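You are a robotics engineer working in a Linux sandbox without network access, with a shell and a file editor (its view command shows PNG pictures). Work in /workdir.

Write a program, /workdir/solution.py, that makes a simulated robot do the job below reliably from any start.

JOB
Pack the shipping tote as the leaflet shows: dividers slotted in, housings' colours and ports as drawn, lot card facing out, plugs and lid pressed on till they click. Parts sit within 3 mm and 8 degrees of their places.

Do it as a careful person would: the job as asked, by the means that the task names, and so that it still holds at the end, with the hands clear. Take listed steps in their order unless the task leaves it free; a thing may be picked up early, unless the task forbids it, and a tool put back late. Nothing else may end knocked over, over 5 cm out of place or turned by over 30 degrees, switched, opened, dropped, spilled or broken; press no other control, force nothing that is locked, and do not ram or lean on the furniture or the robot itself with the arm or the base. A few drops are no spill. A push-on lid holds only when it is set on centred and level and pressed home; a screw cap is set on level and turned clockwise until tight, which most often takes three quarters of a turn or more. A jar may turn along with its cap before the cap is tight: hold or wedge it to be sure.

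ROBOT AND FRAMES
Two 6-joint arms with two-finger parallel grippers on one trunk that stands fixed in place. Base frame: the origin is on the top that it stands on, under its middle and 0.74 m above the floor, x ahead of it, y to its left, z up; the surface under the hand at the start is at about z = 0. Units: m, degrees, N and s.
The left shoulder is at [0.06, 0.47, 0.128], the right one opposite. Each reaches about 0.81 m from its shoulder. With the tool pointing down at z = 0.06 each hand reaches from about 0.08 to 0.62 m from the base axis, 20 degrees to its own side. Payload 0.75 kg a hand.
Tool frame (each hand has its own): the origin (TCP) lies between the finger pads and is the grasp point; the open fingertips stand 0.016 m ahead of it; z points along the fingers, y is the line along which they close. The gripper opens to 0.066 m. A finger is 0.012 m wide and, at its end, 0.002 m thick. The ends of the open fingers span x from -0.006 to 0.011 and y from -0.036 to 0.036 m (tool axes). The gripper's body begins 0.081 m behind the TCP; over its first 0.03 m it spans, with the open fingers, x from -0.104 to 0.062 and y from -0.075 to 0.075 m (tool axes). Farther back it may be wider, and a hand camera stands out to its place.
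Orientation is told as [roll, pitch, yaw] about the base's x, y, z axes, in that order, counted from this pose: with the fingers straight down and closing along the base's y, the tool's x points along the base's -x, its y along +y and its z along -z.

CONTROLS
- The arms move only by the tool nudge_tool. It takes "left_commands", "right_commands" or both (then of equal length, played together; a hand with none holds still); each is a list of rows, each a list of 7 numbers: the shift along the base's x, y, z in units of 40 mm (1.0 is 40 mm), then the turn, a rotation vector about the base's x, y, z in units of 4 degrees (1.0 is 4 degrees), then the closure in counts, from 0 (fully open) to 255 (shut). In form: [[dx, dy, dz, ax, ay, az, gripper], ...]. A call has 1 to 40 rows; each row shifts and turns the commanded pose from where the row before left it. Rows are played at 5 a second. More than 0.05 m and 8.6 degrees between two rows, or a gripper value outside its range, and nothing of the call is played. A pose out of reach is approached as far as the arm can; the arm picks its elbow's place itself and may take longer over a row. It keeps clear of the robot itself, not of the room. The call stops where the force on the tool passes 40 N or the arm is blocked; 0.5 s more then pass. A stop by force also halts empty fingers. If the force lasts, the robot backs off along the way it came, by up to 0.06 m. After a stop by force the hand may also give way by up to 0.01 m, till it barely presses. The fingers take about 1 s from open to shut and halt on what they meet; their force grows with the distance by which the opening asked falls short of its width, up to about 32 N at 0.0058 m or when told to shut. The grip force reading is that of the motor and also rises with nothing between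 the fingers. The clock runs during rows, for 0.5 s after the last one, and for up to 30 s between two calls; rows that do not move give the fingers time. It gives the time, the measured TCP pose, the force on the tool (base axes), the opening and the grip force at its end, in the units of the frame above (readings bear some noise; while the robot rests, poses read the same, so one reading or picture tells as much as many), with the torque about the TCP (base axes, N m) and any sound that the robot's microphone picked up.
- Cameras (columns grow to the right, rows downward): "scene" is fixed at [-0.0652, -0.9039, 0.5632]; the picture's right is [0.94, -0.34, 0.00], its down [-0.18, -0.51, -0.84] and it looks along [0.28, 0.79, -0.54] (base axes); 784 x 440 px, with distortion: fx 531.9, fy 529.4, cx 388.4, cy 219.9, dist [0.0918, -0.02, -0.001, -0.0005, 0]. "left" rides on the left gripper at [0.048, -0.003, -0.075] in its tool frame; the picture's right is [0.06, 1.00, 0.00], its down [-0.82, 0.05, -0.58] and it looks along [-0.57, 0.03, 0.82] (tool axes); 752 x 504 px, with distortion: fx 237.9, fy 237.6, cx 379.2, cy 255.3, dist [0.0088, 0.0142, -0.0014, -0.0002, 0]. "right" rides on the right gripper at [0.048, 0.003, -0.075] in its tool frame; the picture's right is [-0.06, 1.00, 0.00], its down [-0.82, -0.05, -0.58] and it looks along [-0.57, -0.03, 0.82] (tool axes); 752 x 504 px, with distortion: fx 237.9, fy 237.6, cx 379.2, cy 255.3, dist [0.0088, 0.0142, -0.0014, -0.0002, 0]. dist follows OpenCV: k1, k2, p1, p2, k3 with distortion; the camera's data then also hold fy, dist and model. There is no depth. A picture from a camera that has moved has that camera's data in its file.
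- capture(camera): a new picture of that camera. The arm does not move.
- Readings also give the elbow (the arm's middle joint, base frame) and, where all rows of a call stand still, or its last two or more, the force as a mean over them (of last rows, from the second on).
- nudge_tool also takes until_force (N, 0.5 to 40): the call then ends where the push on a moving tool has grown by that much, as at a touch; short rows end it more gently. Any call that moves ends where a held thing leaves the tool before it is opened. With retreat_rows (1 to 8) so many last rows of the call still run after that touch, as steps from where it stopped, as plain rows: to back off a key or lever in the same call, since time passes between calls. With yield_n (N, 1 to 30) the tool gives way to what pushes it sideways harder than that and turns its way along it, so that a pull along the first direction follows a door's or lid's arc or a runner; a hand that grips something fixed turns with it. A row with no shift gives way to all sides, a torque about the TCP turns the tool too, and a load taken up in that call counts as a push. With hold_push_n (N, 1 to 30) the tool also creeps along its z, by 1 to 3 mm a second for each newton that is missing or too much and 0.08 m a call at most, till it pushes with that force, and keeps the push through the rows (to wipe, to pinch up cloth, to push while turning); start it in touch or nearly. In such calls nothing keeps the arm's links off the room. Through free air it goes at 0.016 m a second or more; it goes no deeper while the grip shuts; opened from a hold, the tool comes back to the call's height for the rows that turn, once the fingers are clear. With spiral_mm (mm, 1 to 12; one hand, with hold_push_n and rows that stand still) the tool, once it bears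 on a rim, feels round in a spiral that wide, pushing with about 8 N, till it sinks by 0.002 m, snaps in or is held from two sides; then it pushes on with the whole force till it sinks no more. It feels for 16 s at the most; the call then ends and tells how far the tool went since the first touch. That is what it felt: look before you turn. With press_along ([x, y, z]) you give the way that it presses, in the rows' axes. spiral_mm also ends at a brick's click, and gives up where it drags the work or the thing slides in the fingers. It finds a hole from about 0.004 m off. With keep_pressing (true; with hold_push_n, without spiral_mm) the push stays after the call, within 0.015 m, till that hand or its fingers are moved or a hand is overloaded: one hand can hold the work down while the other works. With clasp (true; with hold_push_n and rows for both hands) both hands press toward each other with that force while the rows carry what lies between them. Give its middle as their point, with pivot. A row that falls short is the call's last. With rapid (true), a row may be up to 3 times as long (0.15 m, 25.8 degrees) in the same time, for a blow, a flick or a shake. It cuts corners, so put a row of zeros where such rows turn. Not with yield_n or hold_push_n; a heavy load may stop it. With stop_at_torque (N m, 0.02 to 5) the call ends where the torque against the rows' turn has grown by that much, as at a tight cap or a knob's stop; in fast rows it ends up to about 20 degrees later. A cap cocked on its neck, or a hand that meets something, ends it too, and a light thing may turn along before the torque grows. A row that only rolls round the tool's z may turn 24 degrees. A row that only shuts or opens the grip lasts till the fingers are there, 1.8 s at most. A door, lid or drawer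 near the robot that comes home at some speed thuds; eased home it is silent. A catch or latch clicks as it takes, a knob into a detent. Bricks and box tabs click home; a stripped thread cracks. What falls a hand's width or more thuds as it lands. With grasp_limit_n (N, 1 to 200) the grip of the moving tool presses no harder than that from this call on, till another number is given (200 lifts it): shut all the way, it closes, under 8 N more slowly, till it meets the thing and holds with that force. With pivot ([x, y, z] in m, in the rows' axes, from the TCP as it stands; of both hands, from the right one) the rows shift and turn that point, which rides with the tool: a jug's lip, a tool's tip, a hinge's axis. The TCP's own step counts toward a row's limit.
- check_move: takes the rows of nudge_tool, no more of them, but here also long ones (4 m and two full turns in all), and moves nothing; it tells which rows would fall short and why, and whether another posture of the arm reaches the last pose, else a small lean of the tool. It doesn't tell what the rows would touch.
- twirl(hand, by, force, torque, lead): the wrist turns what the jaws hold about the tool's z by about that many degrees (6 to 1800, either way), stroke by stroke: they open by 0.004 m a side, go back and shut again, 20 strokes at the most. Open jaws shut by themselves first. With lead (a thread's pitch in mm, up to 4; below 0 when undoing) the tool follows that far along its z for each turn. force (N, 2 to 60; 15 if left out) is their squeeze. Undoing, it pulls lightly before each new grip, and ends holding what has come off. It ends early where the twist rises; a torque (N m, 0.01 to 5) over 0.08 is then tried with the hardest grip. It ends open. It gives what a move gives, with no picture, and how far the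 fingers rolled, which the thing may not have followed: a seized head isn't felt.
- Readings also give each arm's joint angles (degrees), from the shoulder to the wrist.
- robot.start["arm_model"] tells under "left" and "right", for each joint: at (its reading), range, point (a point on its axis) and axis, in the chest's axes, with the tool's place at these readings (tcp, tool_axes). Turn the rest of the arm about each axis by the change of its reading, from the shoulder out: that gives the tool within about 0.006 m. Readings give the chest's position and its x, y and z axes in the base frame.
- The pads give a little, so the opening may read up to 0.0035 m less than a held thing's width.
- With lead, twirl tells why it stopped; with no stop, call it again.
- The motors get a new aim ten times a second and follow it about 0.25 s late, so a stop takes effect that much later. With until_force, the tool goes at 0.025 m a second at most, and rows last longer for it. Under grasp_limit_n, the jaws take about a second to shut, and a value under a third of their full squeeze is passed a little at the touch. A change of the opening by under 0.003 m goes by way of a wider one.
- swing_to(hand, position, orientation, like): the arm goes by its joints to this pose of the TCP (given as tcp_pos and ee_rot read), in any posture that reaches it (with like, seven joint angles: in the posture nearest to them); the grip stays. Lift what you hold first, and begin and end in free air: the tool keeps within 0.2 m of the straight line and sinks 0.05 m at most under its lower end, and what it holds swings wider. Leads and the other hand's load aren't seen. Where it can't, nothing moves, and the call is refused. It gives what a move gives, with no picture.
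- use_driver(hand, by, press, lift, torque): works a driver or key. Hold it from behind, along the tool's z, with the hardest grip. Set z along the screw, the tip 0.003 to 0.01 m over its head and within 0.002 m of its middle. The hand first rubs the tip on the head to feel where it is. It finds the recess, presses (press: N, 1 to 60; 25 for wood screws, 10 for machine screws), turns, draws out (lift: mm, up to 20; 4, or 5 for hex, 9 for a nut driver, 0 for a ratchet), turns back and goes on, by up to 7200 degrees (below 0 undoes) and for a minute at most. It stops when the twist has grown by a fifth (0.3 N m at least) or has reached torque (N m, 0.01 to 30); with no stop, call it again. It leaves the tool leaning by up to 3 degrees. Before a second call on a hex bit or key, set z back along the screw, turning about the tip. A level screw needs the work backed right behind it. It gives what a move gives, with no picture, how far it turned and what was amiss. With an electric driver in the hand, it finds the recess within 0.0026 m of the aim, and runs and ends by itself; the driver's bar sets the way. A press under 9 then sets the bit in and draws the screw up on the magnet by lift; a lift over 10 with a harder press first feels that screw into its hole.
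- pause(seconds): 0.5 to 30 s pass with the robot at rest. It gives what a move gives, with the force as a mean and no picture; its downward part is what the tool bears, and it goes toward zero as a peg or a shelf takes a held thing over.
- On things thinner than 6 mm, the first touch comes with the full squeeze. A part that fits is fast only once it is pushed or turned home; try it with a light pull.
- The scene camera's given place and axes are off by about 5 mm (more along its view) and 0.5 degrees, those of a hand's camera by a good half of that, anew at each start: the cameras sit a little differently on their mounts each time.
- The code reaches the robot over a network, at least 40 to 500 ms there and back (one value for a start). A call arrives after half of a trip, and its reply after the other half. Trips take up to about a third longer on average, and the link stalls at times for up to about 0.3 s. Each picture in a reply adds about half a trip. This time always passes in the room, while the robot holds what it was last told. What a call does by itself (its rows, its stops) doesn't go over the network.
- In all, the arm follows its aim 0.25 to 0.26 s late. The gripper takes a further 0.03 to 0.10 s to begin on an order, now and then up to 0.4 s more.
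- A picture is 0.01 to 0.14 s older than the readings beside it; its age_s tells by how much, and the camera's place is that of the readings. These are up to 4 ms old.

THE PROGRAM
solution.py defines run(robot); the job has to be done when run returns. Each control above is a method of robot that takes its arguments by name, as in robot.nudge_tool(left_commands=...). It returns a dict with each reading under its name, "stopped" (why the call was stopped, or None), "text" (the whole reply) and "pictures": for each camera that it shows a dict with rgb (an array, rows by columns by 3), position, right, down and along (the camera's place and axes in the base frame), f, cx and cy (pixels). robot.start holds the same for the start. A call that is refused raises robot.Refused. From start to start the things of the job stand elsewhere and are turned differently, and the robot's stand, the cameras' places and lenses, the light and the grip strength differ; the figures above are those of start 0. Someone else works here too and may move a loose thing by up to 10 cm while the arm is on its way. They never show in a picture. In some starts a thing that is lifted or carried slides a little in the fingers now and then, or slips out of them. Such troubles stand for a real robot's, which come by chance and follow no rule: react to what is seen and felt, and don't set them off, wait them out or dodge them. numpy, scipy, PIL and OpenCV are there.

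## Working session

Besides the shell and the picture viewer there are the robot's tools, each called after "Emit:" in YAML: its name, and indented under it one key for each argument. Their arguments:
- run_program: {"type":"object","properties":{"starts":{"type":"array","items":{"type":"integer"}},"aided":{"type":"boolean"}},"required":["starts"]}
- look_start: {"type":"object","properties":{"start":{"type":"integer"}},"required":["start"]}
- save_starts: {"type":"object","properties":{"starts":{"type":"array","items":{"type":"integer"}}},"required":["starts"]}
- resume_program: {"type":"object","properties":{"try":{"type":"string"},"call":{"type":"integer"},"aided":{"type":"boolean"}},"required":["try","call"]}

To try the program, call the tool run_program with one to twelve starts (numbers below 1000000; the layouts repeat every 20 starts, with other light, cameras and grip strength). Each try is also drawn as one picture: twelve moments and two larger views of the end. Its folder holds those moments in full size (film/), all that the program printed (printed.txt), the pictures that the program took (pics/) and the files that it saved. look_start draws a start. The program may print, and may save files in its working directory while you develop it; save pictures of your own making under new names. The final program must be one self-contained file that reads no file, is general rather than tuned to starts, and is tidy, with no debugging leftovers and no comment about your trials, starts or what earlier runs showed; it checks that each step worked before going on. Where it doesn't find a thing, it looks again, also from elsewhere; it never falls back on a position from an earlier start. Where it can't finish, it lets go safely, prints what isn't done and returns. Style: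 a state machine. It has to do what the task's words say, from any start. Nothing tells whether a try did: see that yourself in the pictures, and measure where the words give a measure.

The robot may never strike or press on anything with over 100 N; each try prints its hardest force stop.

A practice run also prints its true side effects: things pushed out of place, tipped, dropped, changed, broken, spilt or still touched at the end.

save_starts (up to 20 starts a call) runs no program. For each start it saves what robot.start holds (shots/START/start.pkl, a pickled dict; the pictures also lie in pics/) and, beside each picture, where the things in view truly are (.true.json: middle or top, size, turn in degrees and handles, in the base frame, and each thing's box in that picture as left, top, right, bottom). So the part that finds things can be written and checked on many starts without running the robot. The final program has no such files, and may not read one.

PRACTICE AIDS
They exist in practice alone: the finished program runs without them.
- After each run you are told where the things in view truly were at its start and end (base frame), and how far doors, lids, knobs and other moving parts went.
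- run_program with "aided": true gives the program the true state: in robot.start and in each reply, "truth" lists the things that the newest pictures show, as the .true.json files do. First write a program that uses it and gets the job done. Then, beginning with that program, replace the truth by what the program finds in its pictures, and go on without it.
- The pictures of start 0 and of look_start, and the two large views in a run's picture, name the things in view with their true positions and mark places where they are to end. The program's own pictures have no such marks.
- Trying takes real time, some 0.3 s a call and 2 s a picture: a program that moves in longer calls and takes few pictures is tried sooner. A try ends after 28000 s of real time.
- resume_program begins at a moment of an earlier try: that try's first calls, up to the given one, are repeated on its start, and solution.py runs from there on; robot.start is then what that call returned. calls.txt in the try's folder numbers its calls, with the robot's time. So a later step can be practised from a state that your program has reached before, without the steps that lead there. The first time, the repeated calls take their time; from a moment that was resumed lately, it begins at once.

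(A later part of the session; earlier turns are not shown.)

```bash
cd /workdir/dev; rm -f ../v/m.png; cat > k3.py <<'E'
from vw import *
LOG,V=pickle.load(open('../runs/007_start6/out.pkl','rb'))
for l in LOG[-44:-16]:
    if l[0]=='miss': print('miss',l[1]*U)
    else: print((l[3]-l[2])/DEG,(l[4]-l[1])/DEG)
print(np.array([l[1]*U for l in LOG if l[0]=='miss'])[:12])
print(LOG[-1][3]/DEG,LOG[-1][4]/DEG)
ims=[]
for k in ('plug0','plug1','plug3','side2','front2','side','front','far'):
    pic,P,LT,RT,_,_=V[k];v=View(pic,P);v.rgb=pic['rgb'];r=.03 if 'plug' in k else .02 if '2' in k else .11
    ims.append(crop(v,apply(RT,Block((-1e3,1e3),(-1e3,1e3),(-1e3,1e3)).corners*r*.6+((0,0,.016) if r<.1 else (-.02,0,-.07))+(0,0,.035*(k=='plug0'))),380,g=.5))
mont(ims,4,'/workdir/v/m.png')
E
python3 k3.py
```

```text
miss [-0.06 -3.3  -5.91 -1.08 -0.2   0.04]
[-42.4   41.16 -44.76  -1.31   2.25  93.61] [-41.94  42.76 -46.5   -1.68   3.99  93.46]
miss [ 1.53  1.57  4.98 -1.1  -1.47  0.08]
[ -0.13  -0.12   8.63   1.44 -10.    -0.63] [ -0.08  -0.48   8.79   1.1  -10.46  -0.23]
[ 0.    0.    0.   -0.87  0.67  0.48] [-0.04 -0.04  0.28 -0.47  0.12 -0.05]
[ 0.   -1.97  0.    0.77 -0.91  0.07] [-0.03 -0.19  0.03  0.63 -0.03  0.24]
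[ 0.    0.    0.   -0.87 -0.34 -0.63] [-0.08 -0.28  0.04 -0.49 -0.79 -0.47]
[ 0.    2.57 -1.83  0.87  2.36  0.54] [ 0.    0.63 -0.81  0.17  1.75  0.34]
[ 0.    0.    0.    0.15 -1.01 -0.61] [-0.02  0.3  -0.53  0.44 -0.13 -0.61]
[ 0.    0.    0.   -0.77  0.91  0.76] [ 0.01 -0.01  0.03 -0.43  0.02  0.49]
[ 0.    0.    0.    0.72  0.25 -0.52] [-0.03  0.18 -0.23  0.26  0.79 -0.1 ]
[ 0.    0.    0.    0.   -0.89 -0.07] [ 0.05  0.27 -0.42  0.08 -0.89  0.05]
[ 0.    0.    0.   -0.72  1.64 -0.04] [ 0.01  0.01  0.02 -0.34  1.35 -0.45]
[ 0.    0.    0.    0.68 -0.93  0.81] [-0.01 -0.01  0.04  0.08 -0.11  0.78]
[ 0.    0.59  0.    0.08 -0.44 -0.78] [-0.04  0.1   0.01  0.37 -0.6  -0.6 ]
[   7.81   -9.      3.89   -0.67    5.08 -167.13] [   7.34   -6.79    2.75    0.03    6.16 -167.09]
miss [ 2.99 -2.77  1.89 -1.58 -0.76  0.25]
[ 0.2   3.09  6.12 -0.15 -9.85 -0.06] [ 0.18  1.45  6.11 -0.24 -9.61 -0.22]
[0.   0.   0.   0.66 0.95 0.52] [-0.01  0.01  0.47  0.65  0.22  0.32]
[ 0.   -2.05  0.   -1.04 -0.99 -0.61] [ 0.1  -0.46 -0.01 -0.91 -0.57 -0.36]
[0.   0.   0.   0.73 0.82 0.7 ] [ 0.04 -0.01 -0.03  0.25  0.69  0.57]
[ 0.    0.    0.   -0.68 -1.01 -0.6 ] [-0.01 -0.07  0.05 -0.23 -0.72 -0.44]
[0.   0.   0.   0.65 0.85 0.62] [ 0.    0.01 -0.08  0.18  0.4   0.45]
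[ 0.    0.    0.   -0.62 -0.64 -0.62] [ 0.05 -0.09 -0.14 -0.31  0.09 -0.47]
[0.   2.1  0.   0.66 0.   0.73] [-0.04  0.69 -0.04  0.49 -0.28  0.44]
[ 0.   -1.97  0.   -0.82  0.9  -0.57] [-0.01 -0.18 -0.05 -0.28  0.6  -0.25]
[ 0.    0.    0.    0.   -0.86  0.46] [ 0.01 -0.04  0.03 -0.13 -0.51  0.05]
[0.   0.   0.   0.67 0.82 0.  ] [ 0.03 -0.14  0.03  0.18  0.34 -0.01]
[[ -0.7   -0.6   -4.7    0.73   0.2   -0.34]
 [ -0.2   -0.8    1.5    0.18  -0.4    0.31]
 [  0.96  -0.75   6.15  -0.81  -0.17  -0.15]
 [  0.98   0.53   0.64   0.13  -0.26   0.15]
 [ -0.31   0.14   1.39  -1.06   0.18  -0.14]
 [ -0.72  -0.55  -4.77   0.29  -0.96   0.53]
 [ -0.47  -0.16  -4.46  -0.37   0.49  -0.39]
 [  3.31   0.48   5.85   0.24  -0.21  -0.36]
 [ -0.58  -0.97  -0.05  -0.25  -0.35  -0.12]
 [ -1.09   2.69   1.95   0.31  -0.29  -0.  ]
 [ -0.74  -2.23 -12.81   0.36   1.04   0.11]
 [ -0.04   0.85   3.68   0.48  -0.37  -0.06]]
[-64.89  44.27  40.23  -1.05  98.28  78.12] [-63.95  45.92  36.21  -2.28 101.9   78.31]
```

View /workdir/v/m.png

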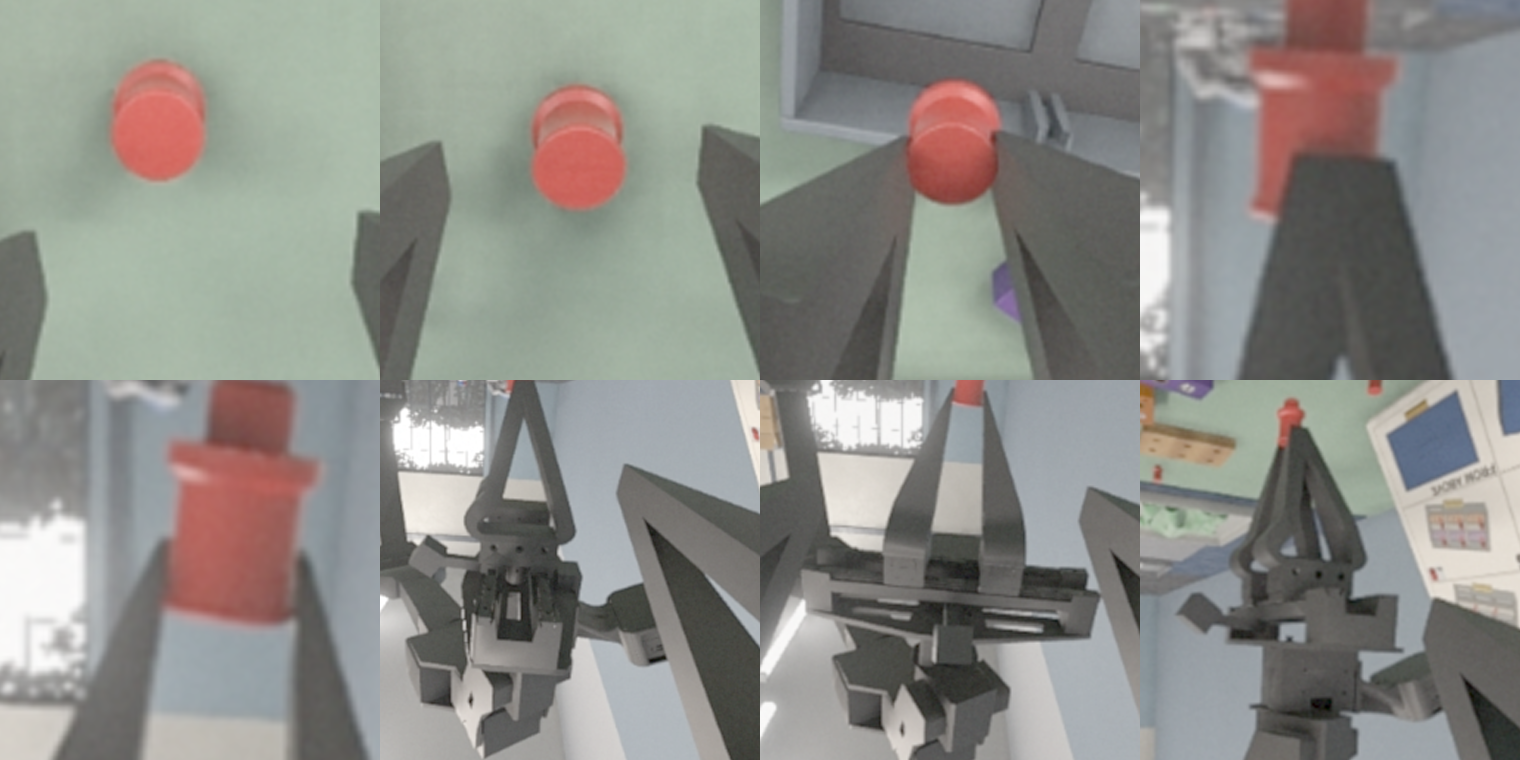

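```bash
cd /workdir/dev; cat > k4.py <<'E'
from vw import *
from kin import SH,pread,qread
out=pickle.load(open('../runs/006_start1/out.pkl','rb'));h='left'
for tag,c,p,r in [o for o in out if o[0]=='d1'][:21]:
    print(r['left_tcp_pos'],r['left_ee_rot'],qread(h,r)/DEG,(backward(SH[h],c)-qread(h,r))/DEG)
C=caps('005_start13')
print(np.array([as_step(inverse(inverse(C[0]['tool'])@C[0]['C'])@inverse(c['tool'])@c['C'])*U for c in C if c['h']==h]).std(0))
for c in C[:5]: print(c['pic']['position'],c['pic']['along'],c['r']['left_tcp_pos'],c['r']['left_ee_rot'],c['r']['left_joint angles'])
E
python3 k4.py
```

```text
[0.2795, 0.0402, 0.1337] [0.4, -0.2, 0.2] [-63.1  26.2  70.9   0.3  83.2 -63.2] [ 0.2  -0.15  0.07 -0.3  -0.22  0.3 ]
[0.2797, 0.0401, 0.1326] [0.4, -0.2, 0.2] [-63.1  26.2  71.1   0.3  82.9 -63.2] [ 0.2  -0.12  0.01 -0.3  -0.09  0.3 ]
[0.2795, 0.0405, 0.1315] [0.4, -0.2, 0.2] [-63.1  26.2  71.3   0.3  82.7 -63.2] [ 0.2  -0.09 -0.04 -0.3  -0.07  0.3 ]
[0.2793, 0.0407, 0.1306] [0.4, -0.2, 0.2] [-63.1  26.2  71.6   0.3  82.5 -63.2] [ 0.2  -0.06 -0.19 -0.3  -0.05  0.3 ]
[0.2791, 0.041, 0.1292] [0.4, -0.2, 0.2] [-63.1  26.2  71.8   0.3  82.3 -63.2] [ 0.2  -0.04 -0.24 -0.3  -0.02  0.3 ]
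[0.2792, 0.0408, 0.1286] [0.4, -0.2, 0.2] [-63.1  26.2  72.    0.3  82.1 -63.2] [ 0.2  -0.01 -0.3  -0.3   0.01  0.3 ]
[0.2791, 0.0413, 0.128] [0.4, -0.2, 0.2] [-63.1  26.2  72.1   0.3  82.  -63.2] [ 0.2   0.02 -0.26 -0.3  -0.07  0.3 ]
[0.2792, 0.0412, 0.1279] [0.4, -0.2, 0.2] [-63.1  26.2  72.1   0.3  82.  -63.2] [ 0.2   0.05 -0.11 -0.3  -0.24  0.3 ]
[0.2794, 0.0404, 0.1278] [0.2, -0.3, 0.2] [-63.1  26.2  72.2   0.3  81.7 -63.2] [ 0.2   0.09 -0.07 -0.3  -0.12  0.3 ]
[0.2794, 0.0408, 0.1263] [0.3, -0.3, 0.2] [-63.1  26.2  72.4   0.3  81.5 -63.2] [ 0.2   0.12 -0.13 -0.3  -0.09  0.3 ]
[0.2793, 0.041, 0.1248] [0.3, -0.2, 0.2] [-63.1  26.2  72.7   0.3  81.2 -63.2] [ 0.2   0.15 -0.29 -0.3   0.04  0.3 ]
[0.2791, 0.041, 0.1236] [0.2, -0.3, 0.2] [-63.1  26.2  72.9   0.3  81.  -63.2] [ 0.2   0.18 -0.35 -0.3   0.07  0.3 ]
[0.279, 0.0411, 0.1234] [0.2, -0.3, 0.2] [-63.1  26.2  73.    0.3  80.9 -63.2] [ 0.2   0.22 -0.31 -0.3  -0.01  0.3 ]
[0.2794, 0.0411, 0.1229] [0.1, -0.3, 0.2] [-63.1  26.2  73.1   0.3  80.7 -63.2] [ 0.2   0.25 -0.27 -0.3   0.02  0.3 ]
[0.2793, 0.041, 0.1222] [0.1, -0.3, 0.2] [-63.1  26.2  73.2   0.3  80.6 -63.2] [ 0.2   0.28 -0.23 -0.3  -0.05  0.3 ]
[0.2793, 0.041, 0.122] [0.2, -0.3, 0.2] [-63.1  26.2  73.3   0.3  80.6 -63.2] [ 0.2   0.32 -0.2  -0.3  -0.22  0.3 ]
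[0.2794, 0.0405, 0.121] [0.0, -0.4, 0.2] [-63.1  26.2  73.4   0.3  80.2 -63.2] [ 0.2   0.36 -0.16 -0.3   0.01  0.3 ]
[0.2793, 0.0409, 0.1201] [0.0, -0.3, 0.2] [-63.   26.2  73.6   0.3  80.1 -63.2] [ 0.1   0.39 -0.23 -0.3  -0.06  0.3 ]
[0.2796, 0.0404, 0.1199] [-0.1, -0.4, 0.2] [-63.   26.2  73.6   0.3  79.9 -63.2] [ 0.1   0.43 -0.09 -0.3  -0.03  0.3 ]
[0.2794, 0.041, 0.1189] [0.0, -0.4, 0.2] [-63.   26.2  73.8   0.3  79.8 -63.2] [ 0.1   0.47 -0.16 -0.3  -0.1   0.3 ]
[0.2791, 0.041, 0.1176] [0.0, -0.4, 0.2] [-63.   26.2  74.1   0.3  79.5 -63.2] [ 0.1   0.5  -0.33 -0.3   0.03  0.3 ]
[0.39 0.28 0.2  0.06 0.05 0.05]
[0.3  0.3  0.34] [ 0.25  0.03 -0.97] [0.3213, 0.2979, 0.2528] [-0.6, 20.3, 0.3] [27.1, 2.4, 0.0, 84.8, 10.4, 110.5, 29.6]
[0.3  0.3  0.34] [ 0.25  0.03 -0.97] [0.3209, 0.2983, 0.253] [-0.5, 20.4, 0.3] [27.1, 2.4, 0.0, 84.8, 10.4, 110.6, 29.6]
[0.3  0.3  0.34] [ 0.25  0.03 -0.97] [0.3207, 0.2989, 0.2531] [-0.3, 20.5, 0.4] [27.2, 2.4, 0.0, 84.8, 10.3, 110.8, 29.7]
[0.3  0.3  0.34] [ 0.25  0.03 -0.97] [0.3208, 0.2988, 0.253] [-0.4, 20.4, 0.4] [27.2, 2.3, 0.0, 84.8, 10.3, 110.6, 29.7]
[0.3  0.3  0.34] [ 0.25  0.03 -0.97] [0.3206, 0.299, 0.2531] [-0.3, 20.4, 0.4] [27.2, 2.3, 0.0, 84.8, 10.3, 110.7, 29.7]
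```

```bash
cd /workdir; cat > dev/x2.py <<'E'
import pickle
def run(robot):
    cal=Calibration(SHOULDERS);L,R=[Arm(robot,n,cal) for n in SHOULDERS];out=[];last={}
    rd=Arm._read
    def _read(s,r): rd(s,r);last['r']=r
    Arm._read=_read
    def rec(t): out.append((t,L.aim.copy(),L.q.copy(),last['r']))
    try:
        R.follow([R.posture(standing(.3,-.4,0,.2)@DOWNWARD)]);L.follow([L.posture(standing(.28,.04,0,.09)@DOWNWARD)]);rec('still')
        for k in range(8): L._play([L.aim]);rec('still')
        for k in range(4): L._read(robot.pause(seconds=1));rec('still')
        for k in range(3): L._play([L.aim]);rec('still')
        for name,d,n,m in (('s',.1,12,1),('m',.3,5,3)):
            for sg in (1,-1,1,-1):
                for k in range(n):
                    a=L.aim;L._play([a+sg*d*DEG*np.array([0,0,0,1,1,1])*(i+1)/m for i in range(m)]);rec(name)
        for sg in (-1,1,-1,1):
            for k in range(10): L._play([L.aim+sg*DEG*np.array([.1,.3,.15,0,0,0])]);rec('h')
    finally: pickle.dump(out,open('out.pkl','wb'))
E
python3 build.py dev/x2.py
```

```text
(no output)
```

Emit:
run_program:
  starts: [6,1]
  aided: true

```text
start 6: the program ran to its end; ended at 109 s after 125 calls; force stops 0; side effects: none; picture: runs/008_start6/film.png
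truly, at the start (base frame, m): shipping tote middle [0.268, 0.027, 0.025], turned -102.0 degrees; long divider middle [0.217, 0.311, 0.021], turned -76.0 degrees; short divider middle [0.184, 0.303, 0.021], turned -76.0 degrees; short divider middle [0.151, 0.294, 0.021], turned -76.0 degrees; lot card middle [0.118, 0.286, 0.025], turned -76.0 degrees; valve housing middle [0.417, -0.008, 0.011], turned 47.0 degrees; valve housing middle [0.265, -0.252, 0.011], turned -11.0 degrees; valve housing middle [0.323, -0.181, 0.011], turned 48.0 degrees; valve housing middle [0.242, -0.32, 0.011], turned -82.0 degrees; valve housing middle [0.099, -0.096, 0.011], turned 60.0 degrees; valve housing middle [0.078, -0.184, 0.011], turned -138.0 degrees; port plug middle [0.292, -0.541, 0.011], turned -174.0 degrees; port plug middle [0.422, -0.186, 0.011], turned 43.0 degrees; port plug middle [0.519, -0.313, 0.011], turned -13.0 degrees; port plug middle [0.15, -0.14, 0.011], turned 2.0 degrees; port plug middle [0.323, -0.351, 0.011], turned -30.0 degrees
truly, at the end (base frame, m): shipping tote middle [0.268, 0.027, 0.025], turned -102.0 degrees; long divider middle [0.217, 0.311, 0.021], turned -76.0 degrees; short divider middle [0.184, 0.303, 0.021], turned -76.0 degrees; short divider middle [0.151, 0.294, 0.021], turned -76.0 degrees; lot card middle [0.118, 0.286, 0.025], turned -76.0 degrees; valve housing middle [0.417, -0.008, 0.011], turned 47.0 degrees; valve housing middle [0.265, -0.252, 0.011], turned -11.0 degrees; valve housing middle [0.323, -0.181, 0.011], turned 48.0 degrees; valve housing middle [0.242, -0.32, 0.011], turned -82.0 degrees; valve housing middle [0.099, -0.096, 0.011], turned 60.0 degrees; valve housing middle [0.078, -0.184, 0.011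], turned -138.0 degrees; port plug middle [0.292, -0.541, 0.011], turned -174.0 degrees; port plug middle [0.422, -0.186, 0.011], turned 43.0 degrees; port plug middle [0.519, -0.313, 0.011], turned -13.0 degrees; port plug middle [0.15, -0.14, 0.011], turned 2.0 degrees; port plug middle [0.323, -0.351, 0.011], turned -30.0 degrees

start 1: the program ran to its end; ended at 141 s after 125 calls; force stops 0; side effects: none; picture: runs/008_start1/film.png
truly, at the start (base frame, m): shipping tote middle [0.285, 0.075, 0.025], turned 120.0 degrees; long divider middle [0.239, 0.353, 0.021], turned -58.0 degrees; short divider middle [0.21, 0.335, 0.021], turned -58.0 degrees; short divider middle [0.181, 0.317, 0.021], turned -58.0 degrees; lot card middle [0.152, 0.3, 0.025], turned -58.0 degrees; valve housing middle [0.147, -0.336, 0.011], turned -109.0 degrees; valve housing middle [0.258, -0.46, 0.011], turned -168.0 degrees; valve housing middle [0.332, -0.288, 0.011], turned -168.0 degrees; valve housing middle [0.54, -0.326, 0.011], turned 138.0 degrees; valve housing middle [0.079, -0.143, 0.011], turned 71.0 degrees; valve housing middle [0.1, -0.055, 0.011], turned 137.0 degrees; port plug middle [0.31, -0.181, 0.011], turned 31.0 degrees; port plug middle [0.243, -0.103, 0.011], turned 13.0 degrees; port plug middle [0.417, -0.152, 0.011], turned 85.0 degrees; port plug middle [0.294, -0.131, 0.011], turned -138.0 degrees; port plug middle [0.142, -0.252, 0.011], turned 169.0 degrees
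truly, at the end (base frame, m): shipping tote middle [0.285, 0.075, 0.025], turned 120.0 degrees; long divider middle [0.239, 0.353, 0.021], turned -58.0 degrees; short divider middle [0.21, 0.335, 0.021], turned -58.0 degrees; short divider middle [0.181, 0.317, 0.021], turned -58.0 degrees; lot card middle [0.152, 0.3, 0.025], turned -58.0 degrees; valve housing middle [0.147, -0.336, 0.011], turned -109.0 degrees; valve housing middle [0.258, -0.46, 0.011], turned -168.0 degrees; valve housing middle [0.332, -0.288, 0.011], turned -168.0 degrees; valve housing middle [0.54, -0.326, 0.011], turned 138.0 degrees; valve housing middle [0.079, -0.143, 0.011], turned 71.0 degrees; valve housing middle [0.1, -0.055, 0.011], turned 137.0 degrees; port plug middle [0.31, -0.181, 0.011], turned 31.0 degrees; port plug middle [0.243, -0.103, 0.011], turned 13.0 degrees; port plug middle [0.417, -0.152, 0.011], turned 85.0 degrees; port plug middle [0.294, -0.131, 0.011], turned -138.0 degrees; port plug middle [0.142, -0.252, 0.011], turned 169.0 degrees
```

```bash
cd /workdir/dev; rm -f ../v/m.png; cat >> vw.py <<'E'
def plot(series,w=500,h=220,label=''):
    im=np.full((h,w,3),255,np.uint8);lo=min(np.min(s) for s in series);hi=max(np.max(s) for s in series)+1e-9
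    for s,c in zip(series,[(200,0,0),(0,0,220),(0,150,0),(0,0,0),(200,0,200),(0,160,200)]):
        P=np.c_[np.linspace(8,w-8,len(s)),h-10-(np.array(s)-lo)/(hi-lo)*(h-30)].astype(np.int32);cv2.polylines(im,[P],False,c,1,cv2.LINE_AA)
        for p in P: cv2.circle(im,tuple(p.tolist()),2,c,-1)
    cv2.putText(im,'%s %.2f..%.2f'%(label,lo,hi),(4,14),0,.5,(0,0,0));return im
E
cat > k5.py <<'E'
from vw import *
ims=[]
for s in (6,1):
    out=pickle.load(open(f'../runs/008_start{s}/out.pkl','rb'))
    print(np.array([o[3]['left_tcp_pos'] for o in out if o[0]=='still']).T*1e3)
    for j in range(6):
        O=[o for o in out if (o[0]=='h')==(j<3) and o[0]!='still']
        ims.append(plot([[o[1][j]/DEG for o in O],[o[2][j]/DEG for o in O]],label=f'{s} q{j+1}'))
mont(ims,3,'../v/m.png')
E
python3 k5.py
```

```text
[[278.4 278.4 278.3 278.3 278.2 278.2 278.1 278.1 278.  277.9 277.8 277.5 277.4 277.4 277.4 277.3]
 [ 42.6  42.6  42.7  42.8  42.8  42.8  42.9  42.9  43.   43.   43.1  43.   43.   43.   43.1  43.1]
 [ 84.6  84.5  84.3  84.1  83.8  83.6  83.4  83.3  83.3  83.   82.8  82.7  82.5  82.4  82.3  82.2]]
[[280.4 280.3 280.3 280.2 280.2 280.1 280.  279.9 279.9 279.9 279.9 279.7 279.7 279.7 279.7 279.7]
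 [ 42.7  42.8  42.9  43.1  43.2  43.3  43.4  43.5  43.5  43.6  43.7  43.5  43.6  43.6  43.6  43.7]
 [ 86.6  86.3  86.1  85.7  85.4  85.2  85.   84.8  84.6  84.4  84.1  83.6  83.4  83.3  83.2  83.1]]
```

View /workdir/v/m.png

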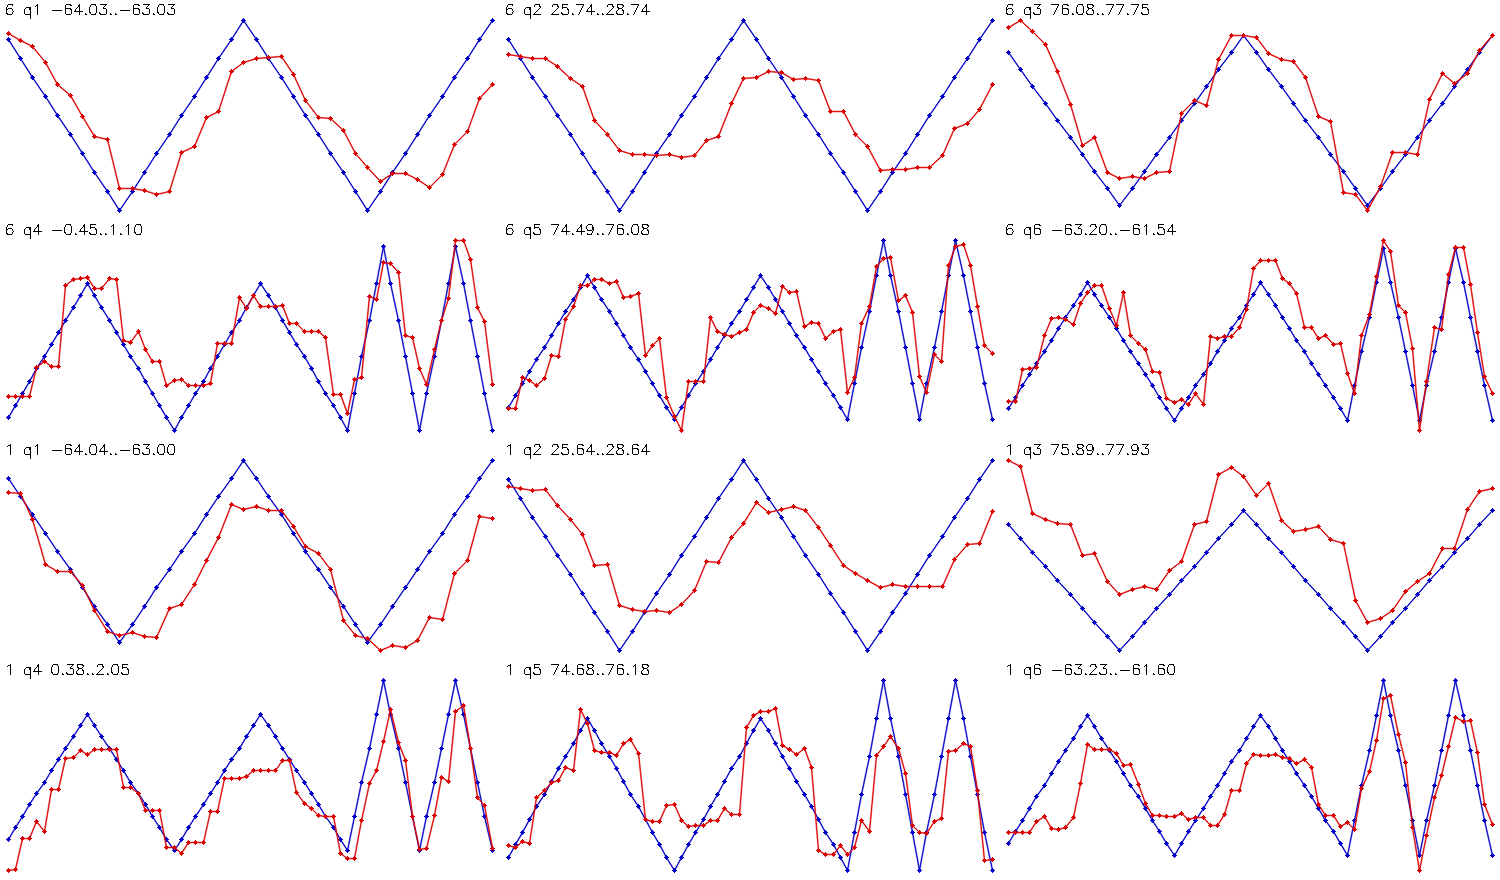

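```bash
cd /workdir/dev; rm -f ../v/m.png; cat > k3.py <<'E'
from vw import *
LOG,V=pickle.load(open('../runs/007_start6/out.pkl','rb'))
def g(k):
    pic,P,LT,RT,_,_=V[k];v=View(pic,P);v.rgb=pic['rgb'];return v,RT
ims=[]
v,T=g('side');ims.append(grid(gam(ortho(v,T,(-130,0,-200),(1,0,0),(0,0,1),480,480,.5)),-.13,-.2,1,1,5e-4,20))
v,T=g('front');ims.append(grid(gam(ortho(v,T,(0,-120,-200),(0,1,0),(0,0,1),480,480,.5)),-.12,-.2,1,1,5e-4,20))
v,T=g('front2');ims.append(grid(gam(ortho(v,T,(6,-15,6),(0,1,0),(0,0,1),480,480,1/16)),-.015,.006,1,1,1e-3/16,2))
mont(ims,3,'/workdir/v/m.png')
E
python3 k3.py
```

```text
(no output)
```

View /workdir/v/m.png

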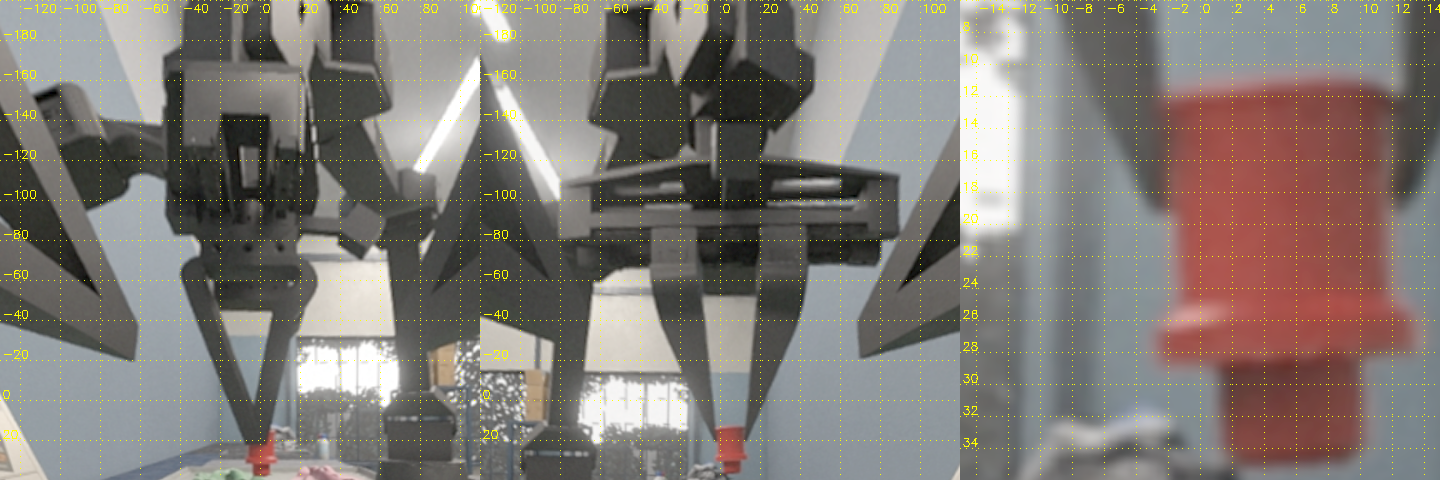

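```bash
cd /workdir; ls runs/007_start6/pics | head -8; df -h /workdir | tail -1; python3 - <<'E'
p='/workdir/src/20_shapes.py';s=open(p).read()
a=s.index('    def hides(self');b=s.index('FINGERTIP = ')
s=s[:a]+'''    def crossing(self, points, way, margin):
        """After what shares of a way the rays from points enter and leave it."""
        way = np.where(abs(way) < 1e-9, 1e-9, way)
        a, b = (self.low - margin - points) / way, (self.high + margin - points) / way
        return np.minimum(a, b).max(-1), np.maximum(a, b).min(-1)

    def hides(self, points, eye, margin):
        """Whether it stands between each point and the eye."""
        enter, leave = self.crossing(points, eye - points, margin)
        return (enter < leave) & (enter > 0) & (enter < 1) | (self.distance(points) < -0.6 * MM)


class Drum(Block):
    """An upright cylinder about the origin, given in millimetres."""

    def __init__(self, radius, z):
        super().__init__((-radius, radius), (-radius, radius), z)
        self.radius = radius * MM
        self.corners = np.vstack([(radius * compass(12) + height * UP) * MM for height in z])

    def flanks(self, colour):
        """Lines along its side, two of which make its outline."""
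        out = compass(48)
        return np.concatenate([
            line(self.radius * out[k] + self.low * UP, self.radius * out[k] + self.high * UP,
                 out[k - 1], out[k + 1], inner=colour, not_outer=colour)
            for k in range(0, 48, 2)])

    def distance(self, points):
        return np.maximum(length(points[..., :2]) - self.radius, super().distance(points))

    def crossing(self, points, way, margin):
        enter, leave = super().crossing(points, way, margin)
        speed = np.maximum(length(way[:, :2]), 1e-9)
        nearest = -(points * way)[:, :2].sum(-1) / speed ** 2
        gap = length((points + nearest[:, None] * way)[:, :2])
        half = np.sqrt(np.maximum((self.radius + margin / 2) ** 2 - gap ** 2, 0)) / speed
        return np.maximum(enter, nearest - half), np.minimum(leave, nearest + half)


@dataclass
class Grip:
    """Fingers close along this frame's y and reach so deep past its origin."""
    frame: np.ndarray
    width: float
    depth: float


@dataclass
class Mark:
    """A face that is known by a dark spot beside a light one."""
    normal: np.ndarray
    dark: np.ndarray
    light: np.ndarray


@dataclass(eq=False)
class Shape:
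    """A kind of thing. Its origin is the middle of its underside.

    It looks and fits the same in `twins` headings. Rests are the turns in which it
    may lie on the table, upright first.
    """
    name: str
    colour: int
    body: Block
    edges: np.ndarray
    solids: list
    grips: tuple = ()
    twins: int = 1
    rests: tuple = (np.eye(4),)
    mark: Mark = None

    def alike(self, pose):
        return [pose @ turn_z(2 * np.pi * k / self.twins) for k in range(self.twins)]

    def resting(self, place, turn):
        """Its pose when it lies, so turned, with its middle over a place."""
        corners = apply(turn, np.vstack([solid.corners for solid in self.solids]))
        return place @ shift(*-apply(turn, self.body.middle)[:2], -corners[:, 2].min()) @ turn


@dataclass(eq=False)
class Thing:
    shape: Shape
    pose: np.ndarray

    @property
    def middle(self):
        return apply(self.pose, self.shape.body.middle)

    @property
    def corners(self):
        return apply(self.pose, np.vstack([solid.corners for solid in self.shape.solids]))

    @property
    def solids(self):
        return [(self.pose, solid) for solid in self.shape.solids]

    @property
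    def upright(self):
        return self.pose[2, 2] > 0.9

    def within(self, pose):
        """The same thing, told in the frame in which its own frame has this pose."""
        return Thing(self.shape, pose @ self.pose)


def patch(x, y, z):
    """A grid of points over ranges given in millimetres."""
    return np.array(list(product(*(np.unique(np.linspace(*r, 5)) for r in (x, y, z))))) * MM


def plate(name, size, grips, twins=2, mark=None):
    long, thick, high = size
    body = Block((-long / 2, long / 2), (-thick / 2, thick / 2), (0, high))
    grips = [Grip(shift(x * MM, 0, (high - 6) * MM), thick * MM, depth * MM) for x, depth in grips]
    return Shape(name, WHITE, body, body.edges(WHITE), [body], grips, twins,
                 (np.eye(4), turn_x(90 * DEG)), mark)


def housing(name, colour):
    body = Block((-30, 30), (-14, 14), (0, 22))
    port = circle(PORT_X / MM, 22, 4.4, lighter=-1, painted=True)
    grips = [Grip(shift(z=11 * MM), 28 * MM, -3 * MM),
             Grip(standing(0, 0, 90 * DEG, 11 * MM), 60 * MM, 2 * MM)]
    mark = Mark(UP, patch((-15, -11), (-2, 2), (22, 22)), patch((8, 15), (-3, 3), (22, 22)))
    return Shape(name, colour, body, np.concatenate([body.edges(colour), port]), [body], grips, 1,
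                 (np.eye(4), turn_x(90 * DEG), turn_y(90 * DEG)), mark)


def plug():
    solids = [Drum(4, (0, 6)), Drum(7.5, (6, 8.5)), Drum(6.1, (8.5, 21))]
    outline = {"inner": RED, "not_outer": RED}
    edges = [circle(0, 21, 6.5, lighter=1, **outline), circle(0, 8.2, 7.5, **outline),
             circle(0, 6.2, 7.5, -UP, **outline), circle(0, 0.2, 3.9, -UP, **outline),
             solids[0].flanks(RED), solids[2].flanks(RED)]
    return Shape("plug", RED, Block((-6, 6), (-6, 6), (4, 21)), np.concatenate(edges), solids,
                 [Grip(shift(z=15.5 * MM), 12.2 * MM, 4 * MM)], 12,
                 (np.eye(4), turn_y(94 * DEG), turn_y(np.pi)))


def lid():
    body = Block((-116, 116), (-68, 68), (7, 10))
    handle, skirt = Block((-35, 35), (-9, 9), (10, 27)), Block((-111, 111), (-63, 63), (0, 7))
    return Shape("lid", BLUE, body, body.edges(BLUE), [body, handle, skirt],
                 [Grip(shift(z=20 * MM), 18 * MM, 5 * MM)], 2)


def tote():
    body = Block((-116, 116), (-68, 68), (0, 50))
    holder = Block((-36, 36), (-85.8, -68), (0, 20))
    walls = [Block((112 * s, 116 * s), (-68, 68), (0, 50)) for s in (1, -1)]
    walls += [Block((-116, 116), (64 * s, 68 * s), (0, 50)) for s in (1, -1)]
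    holder_edges = holder.edges(YELLOW)
    edges = [body.edges(NEUTRAL), holder_edges[holder_edges["at"][:, 1] < -0.07],
             Block((-112.4, 112.4), (-64.35, 64.35), (9, 50)).mouth(),
             Block((-30.9, 30.9), (-82.1, -78.3), (2, 20)).mouth()]
    foam = Block((-112, 112), (-64, 64), (0, 9))
    return Shape("tote", NEUTRAL, body, np.concatenate(edges), walls + [holder, foam])


def obstacle(name, body, colour=ANY):
    return Shape(name, colour, body, body.edges(colour), [body])


PORT_X = -0.013
TOTE, PLUG, LID = tote(), plug(), lid()
LONG_DIVIDER = plate("long divider", (222, 3, 32), [(0, 7)])
SHORT_DIVIDER = plate("short divider", (126, 3, 32), [(-17, 7), (17, 7)])
CARD = plate("lot card", (60, 2, 40), [(0, 3.5)], 1,
             Mark(np.array([0, -1.0, 0]), patch((-24, 24), (-1, -1), (32.5, 36)),
                  patch((-28, 28), (-1, -1), (26, 28))))
PURPLE_HOUSING = housing("purple housing", PURPLE)
ORANGE_HOUSING = housing("orange housing", ORANGE)
PARTS = (LONG_DIVIDER, SHORT_DIVIDER, CARD, PURPLE_HOUSING, ORANGE_HOUSING, PLUG, LID)
LEAFLET = obstacle("leaflet", Block((0, 2), (-210, 210), (0, 300)), WHITE)
LEAFLET_LEAN = turn_y(30 * DEG)

'''+s[b:]
a=s.index('def circle(');b=s.index('class Block')
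s=s[:a]+'''def compass(count):
    angles = np.linspace(0, 2 * np.pi, count, endpoint=False)
    return np.c_[np.cos(angles), np.sin(angles), 0 * angles]


def circle(x, z, radius, face=UP, inner=ANY, not_outer=0, lighter=0, painted=False):
    """A level circle, given in millimetres."""
    out = compass(int(14 * radius))
    return edge_points(((x, 0, z) + radius * out) * MM, np.cross(UP, out), face, out, (1, 1),
                       inner, not_outer, lighter, painted)


'''+s[b:]
a=s.index('    def mouth(');b=s.index('    def distance')
s=s[:a]+'''    def mouth(self):
        """The upper edges of a dark hollow of this size."""
        return np.concatenate([line(start, end, face, side, lighter=-1, painted=True)
                               for start, end, face, side in self.borders() if face[2] > 0])

    def skeleton(self, spacing=0.015):
        """Points along its edges."""
        return np.vstack([np.linspace(start, end, int(length(end - start) / spacing) + 2)
                          for start, end, _, _ in self.borders()])

'''+s[b:]
s+='''
def finger_points(opening):
    """Points on the fingers' skin, in tool axes."""
    back = np.r_[0:20:4, 20:40:5, 40:75:10]
    rim = [np.c_[x, y, 16 - back] for x in (-1 - 0.37 * back, 4 - 0.08 * back, 9 + 0.2 * back)
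           for y in (0.1 * back, np.minimum(2 + 0.44 * back, 26))]
    return np.vstack([(np.vstack(rim) * MM + (0, opening / 2, 0)) * (1, s, 1) for s in (1, -1)])


HAND_SOLIDS = [Block((-44, 24), (-75, 75), (-111, -81)), Block((24, 62), (-15, 15), (-98, -70)),
               Block((-125, -44), (-24, 24), (-158, -95)), Block((-48, 28), (-32, 32), (-225, -111))]
HAND_POINTS = np.vstack([solid.skeleton(0.03) for solid in HAND_SOLIDS])

'''
open(p,'w').write(s)
p='/workdir/src/50_arm.py';s=open(p).read()
s=s.replace('[0.17, 0.85, 0.35, 0.27, 0.3, 0.2]','[0.15, 0.72, 0.27, 0.17, 0.18, 0.12]').replace('[0, 0, 0.5, 0, 0, 0]','[0, 0, 0.3, 0, 0, 0]')
open(p,'w').write(s)
p='/workdir/src/30_vision.py';s=open(p).read()
a=s.index('    def blobs(');b=s.index('    def search')
s=s[:a]+'''    def brightness(self, points):
        pixels = self.project(points)
        return self._at(self.image, pixels)[:, 0].mean() if self.shows(pixels).all() else np.nan

    def blobs(self, colour, least, opened=1, closed=1):
        """The pixels of each patch of a colour, with threads and gaps of so many pixels gone."""
        mask = (self.classes & colour > 0).astype(np.uint8) & self.free
        for kind, size in ((cv2.MORPH_CLOSE, closed), (cv2.MORPH_OPEN, opened)):
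            mask = cv2.morphologyEx(mask, kind, np.ones((size, size), np.uint8))
        count, labels, stats, _ = cv2.connectedComponentsWithStats(mask)
        for label in range(1, count):
            left, top, width, height, area = stats[label]
            if area >= least:
                inside = labels[top:top + height, left:left + width] == label
                yield np.argwhere(inside)[:, ::-1] + (left, top)

    def footprint(self, pixels, height):
        """The pose, length and width of the rectangle round a patch that lies at a height."""
        outline = cv2.convexHull(pixels.astype(np.int32))[:, 0]
        return rectangle(self.locate(outline, height))

    def overlap(self, pixels, points):
        """How well, from 0 to 1, the hull of a patch and that of points cover each other."""
        square = np.array(list(product((-2, 2), repeat=2)))
        a, b = (cv2.convexHull((p[:, None] + square).reshape(-1, 2).astype(np.float32))
                for p in (pixels, np.clip(self.project(points), -9000, 9000)))
        both = max(cv2.intersectConvexConvex(a, b)[0], 0)
        return both / (cv2.contourArea(a) + cv2.contourArea(b) - both)

'''+s[b:]
s=s.replace('''class View:''','''def rectangle(points):
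    """The pose, length and width of the smallest rectangle on the table under points."""
    (x, y), sides, angle = cv2.minAreaRect(np.float32(points[:, :2] / MM))
    yaw = (angle + 90 * (sides[1] > sides[0])) * DEG
    return standing(x * MM, y * MM, yaw), max(sides) * MM, min(sides) * MM


class View:''')
open(p,'w').write(s)
E
python3 build.py -; python3 dev/core.py; cd dev;  rm -f ../v/m.png; cat > m3.py <<'E'
from vw import *
ims=[]
for s in [1,6,8,13,17]:
    get,n=views(s);best=None
    for i in list(range(10,35)):
        c=get.__closure__[0].cell_contents[i];t=true(c,'lot card')
        if not t: continue
        v=get(i);g=tpose(t[0]);P=apply(g,CARD.body.corners);px=v.project(P)
        if v.shows(px).all() and apply(inverse(g),v.eye)[1]<0:
            a=cv2.contourArea(cv2.convexHull(px.astype(np.float32)))
            if best is None or a>best[0]: best=a,v,g
    if best:
        a,v,g=best;up=Block((-30,30),(-1,1),(11,40));p=v.search(up,WHITE|GREEN|NEUTRAL,g,spread((5,5,.1),(1,.1,1)));f=v.fit(up.edges(WHITE),p,spread((2,2,.1),(1,.1,1)),reach=4)
        ims.append(grid(ortho(v,f.pose,(-40,-1,50),(1,0,0),(0,0,-1),320,240,.25),-.04,.05,1,-1,2.5e-4,10))
mont(ims,5,'/workdir/v/m.png')
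E
python3 m3.py
```

```text
000_left.json
000_left.png
000_right.json
000_right.png
000_scene.json
000_scene.png
002_left.json
002_left.png
/dev/vda        252G  2.6G   79G   4% /
```

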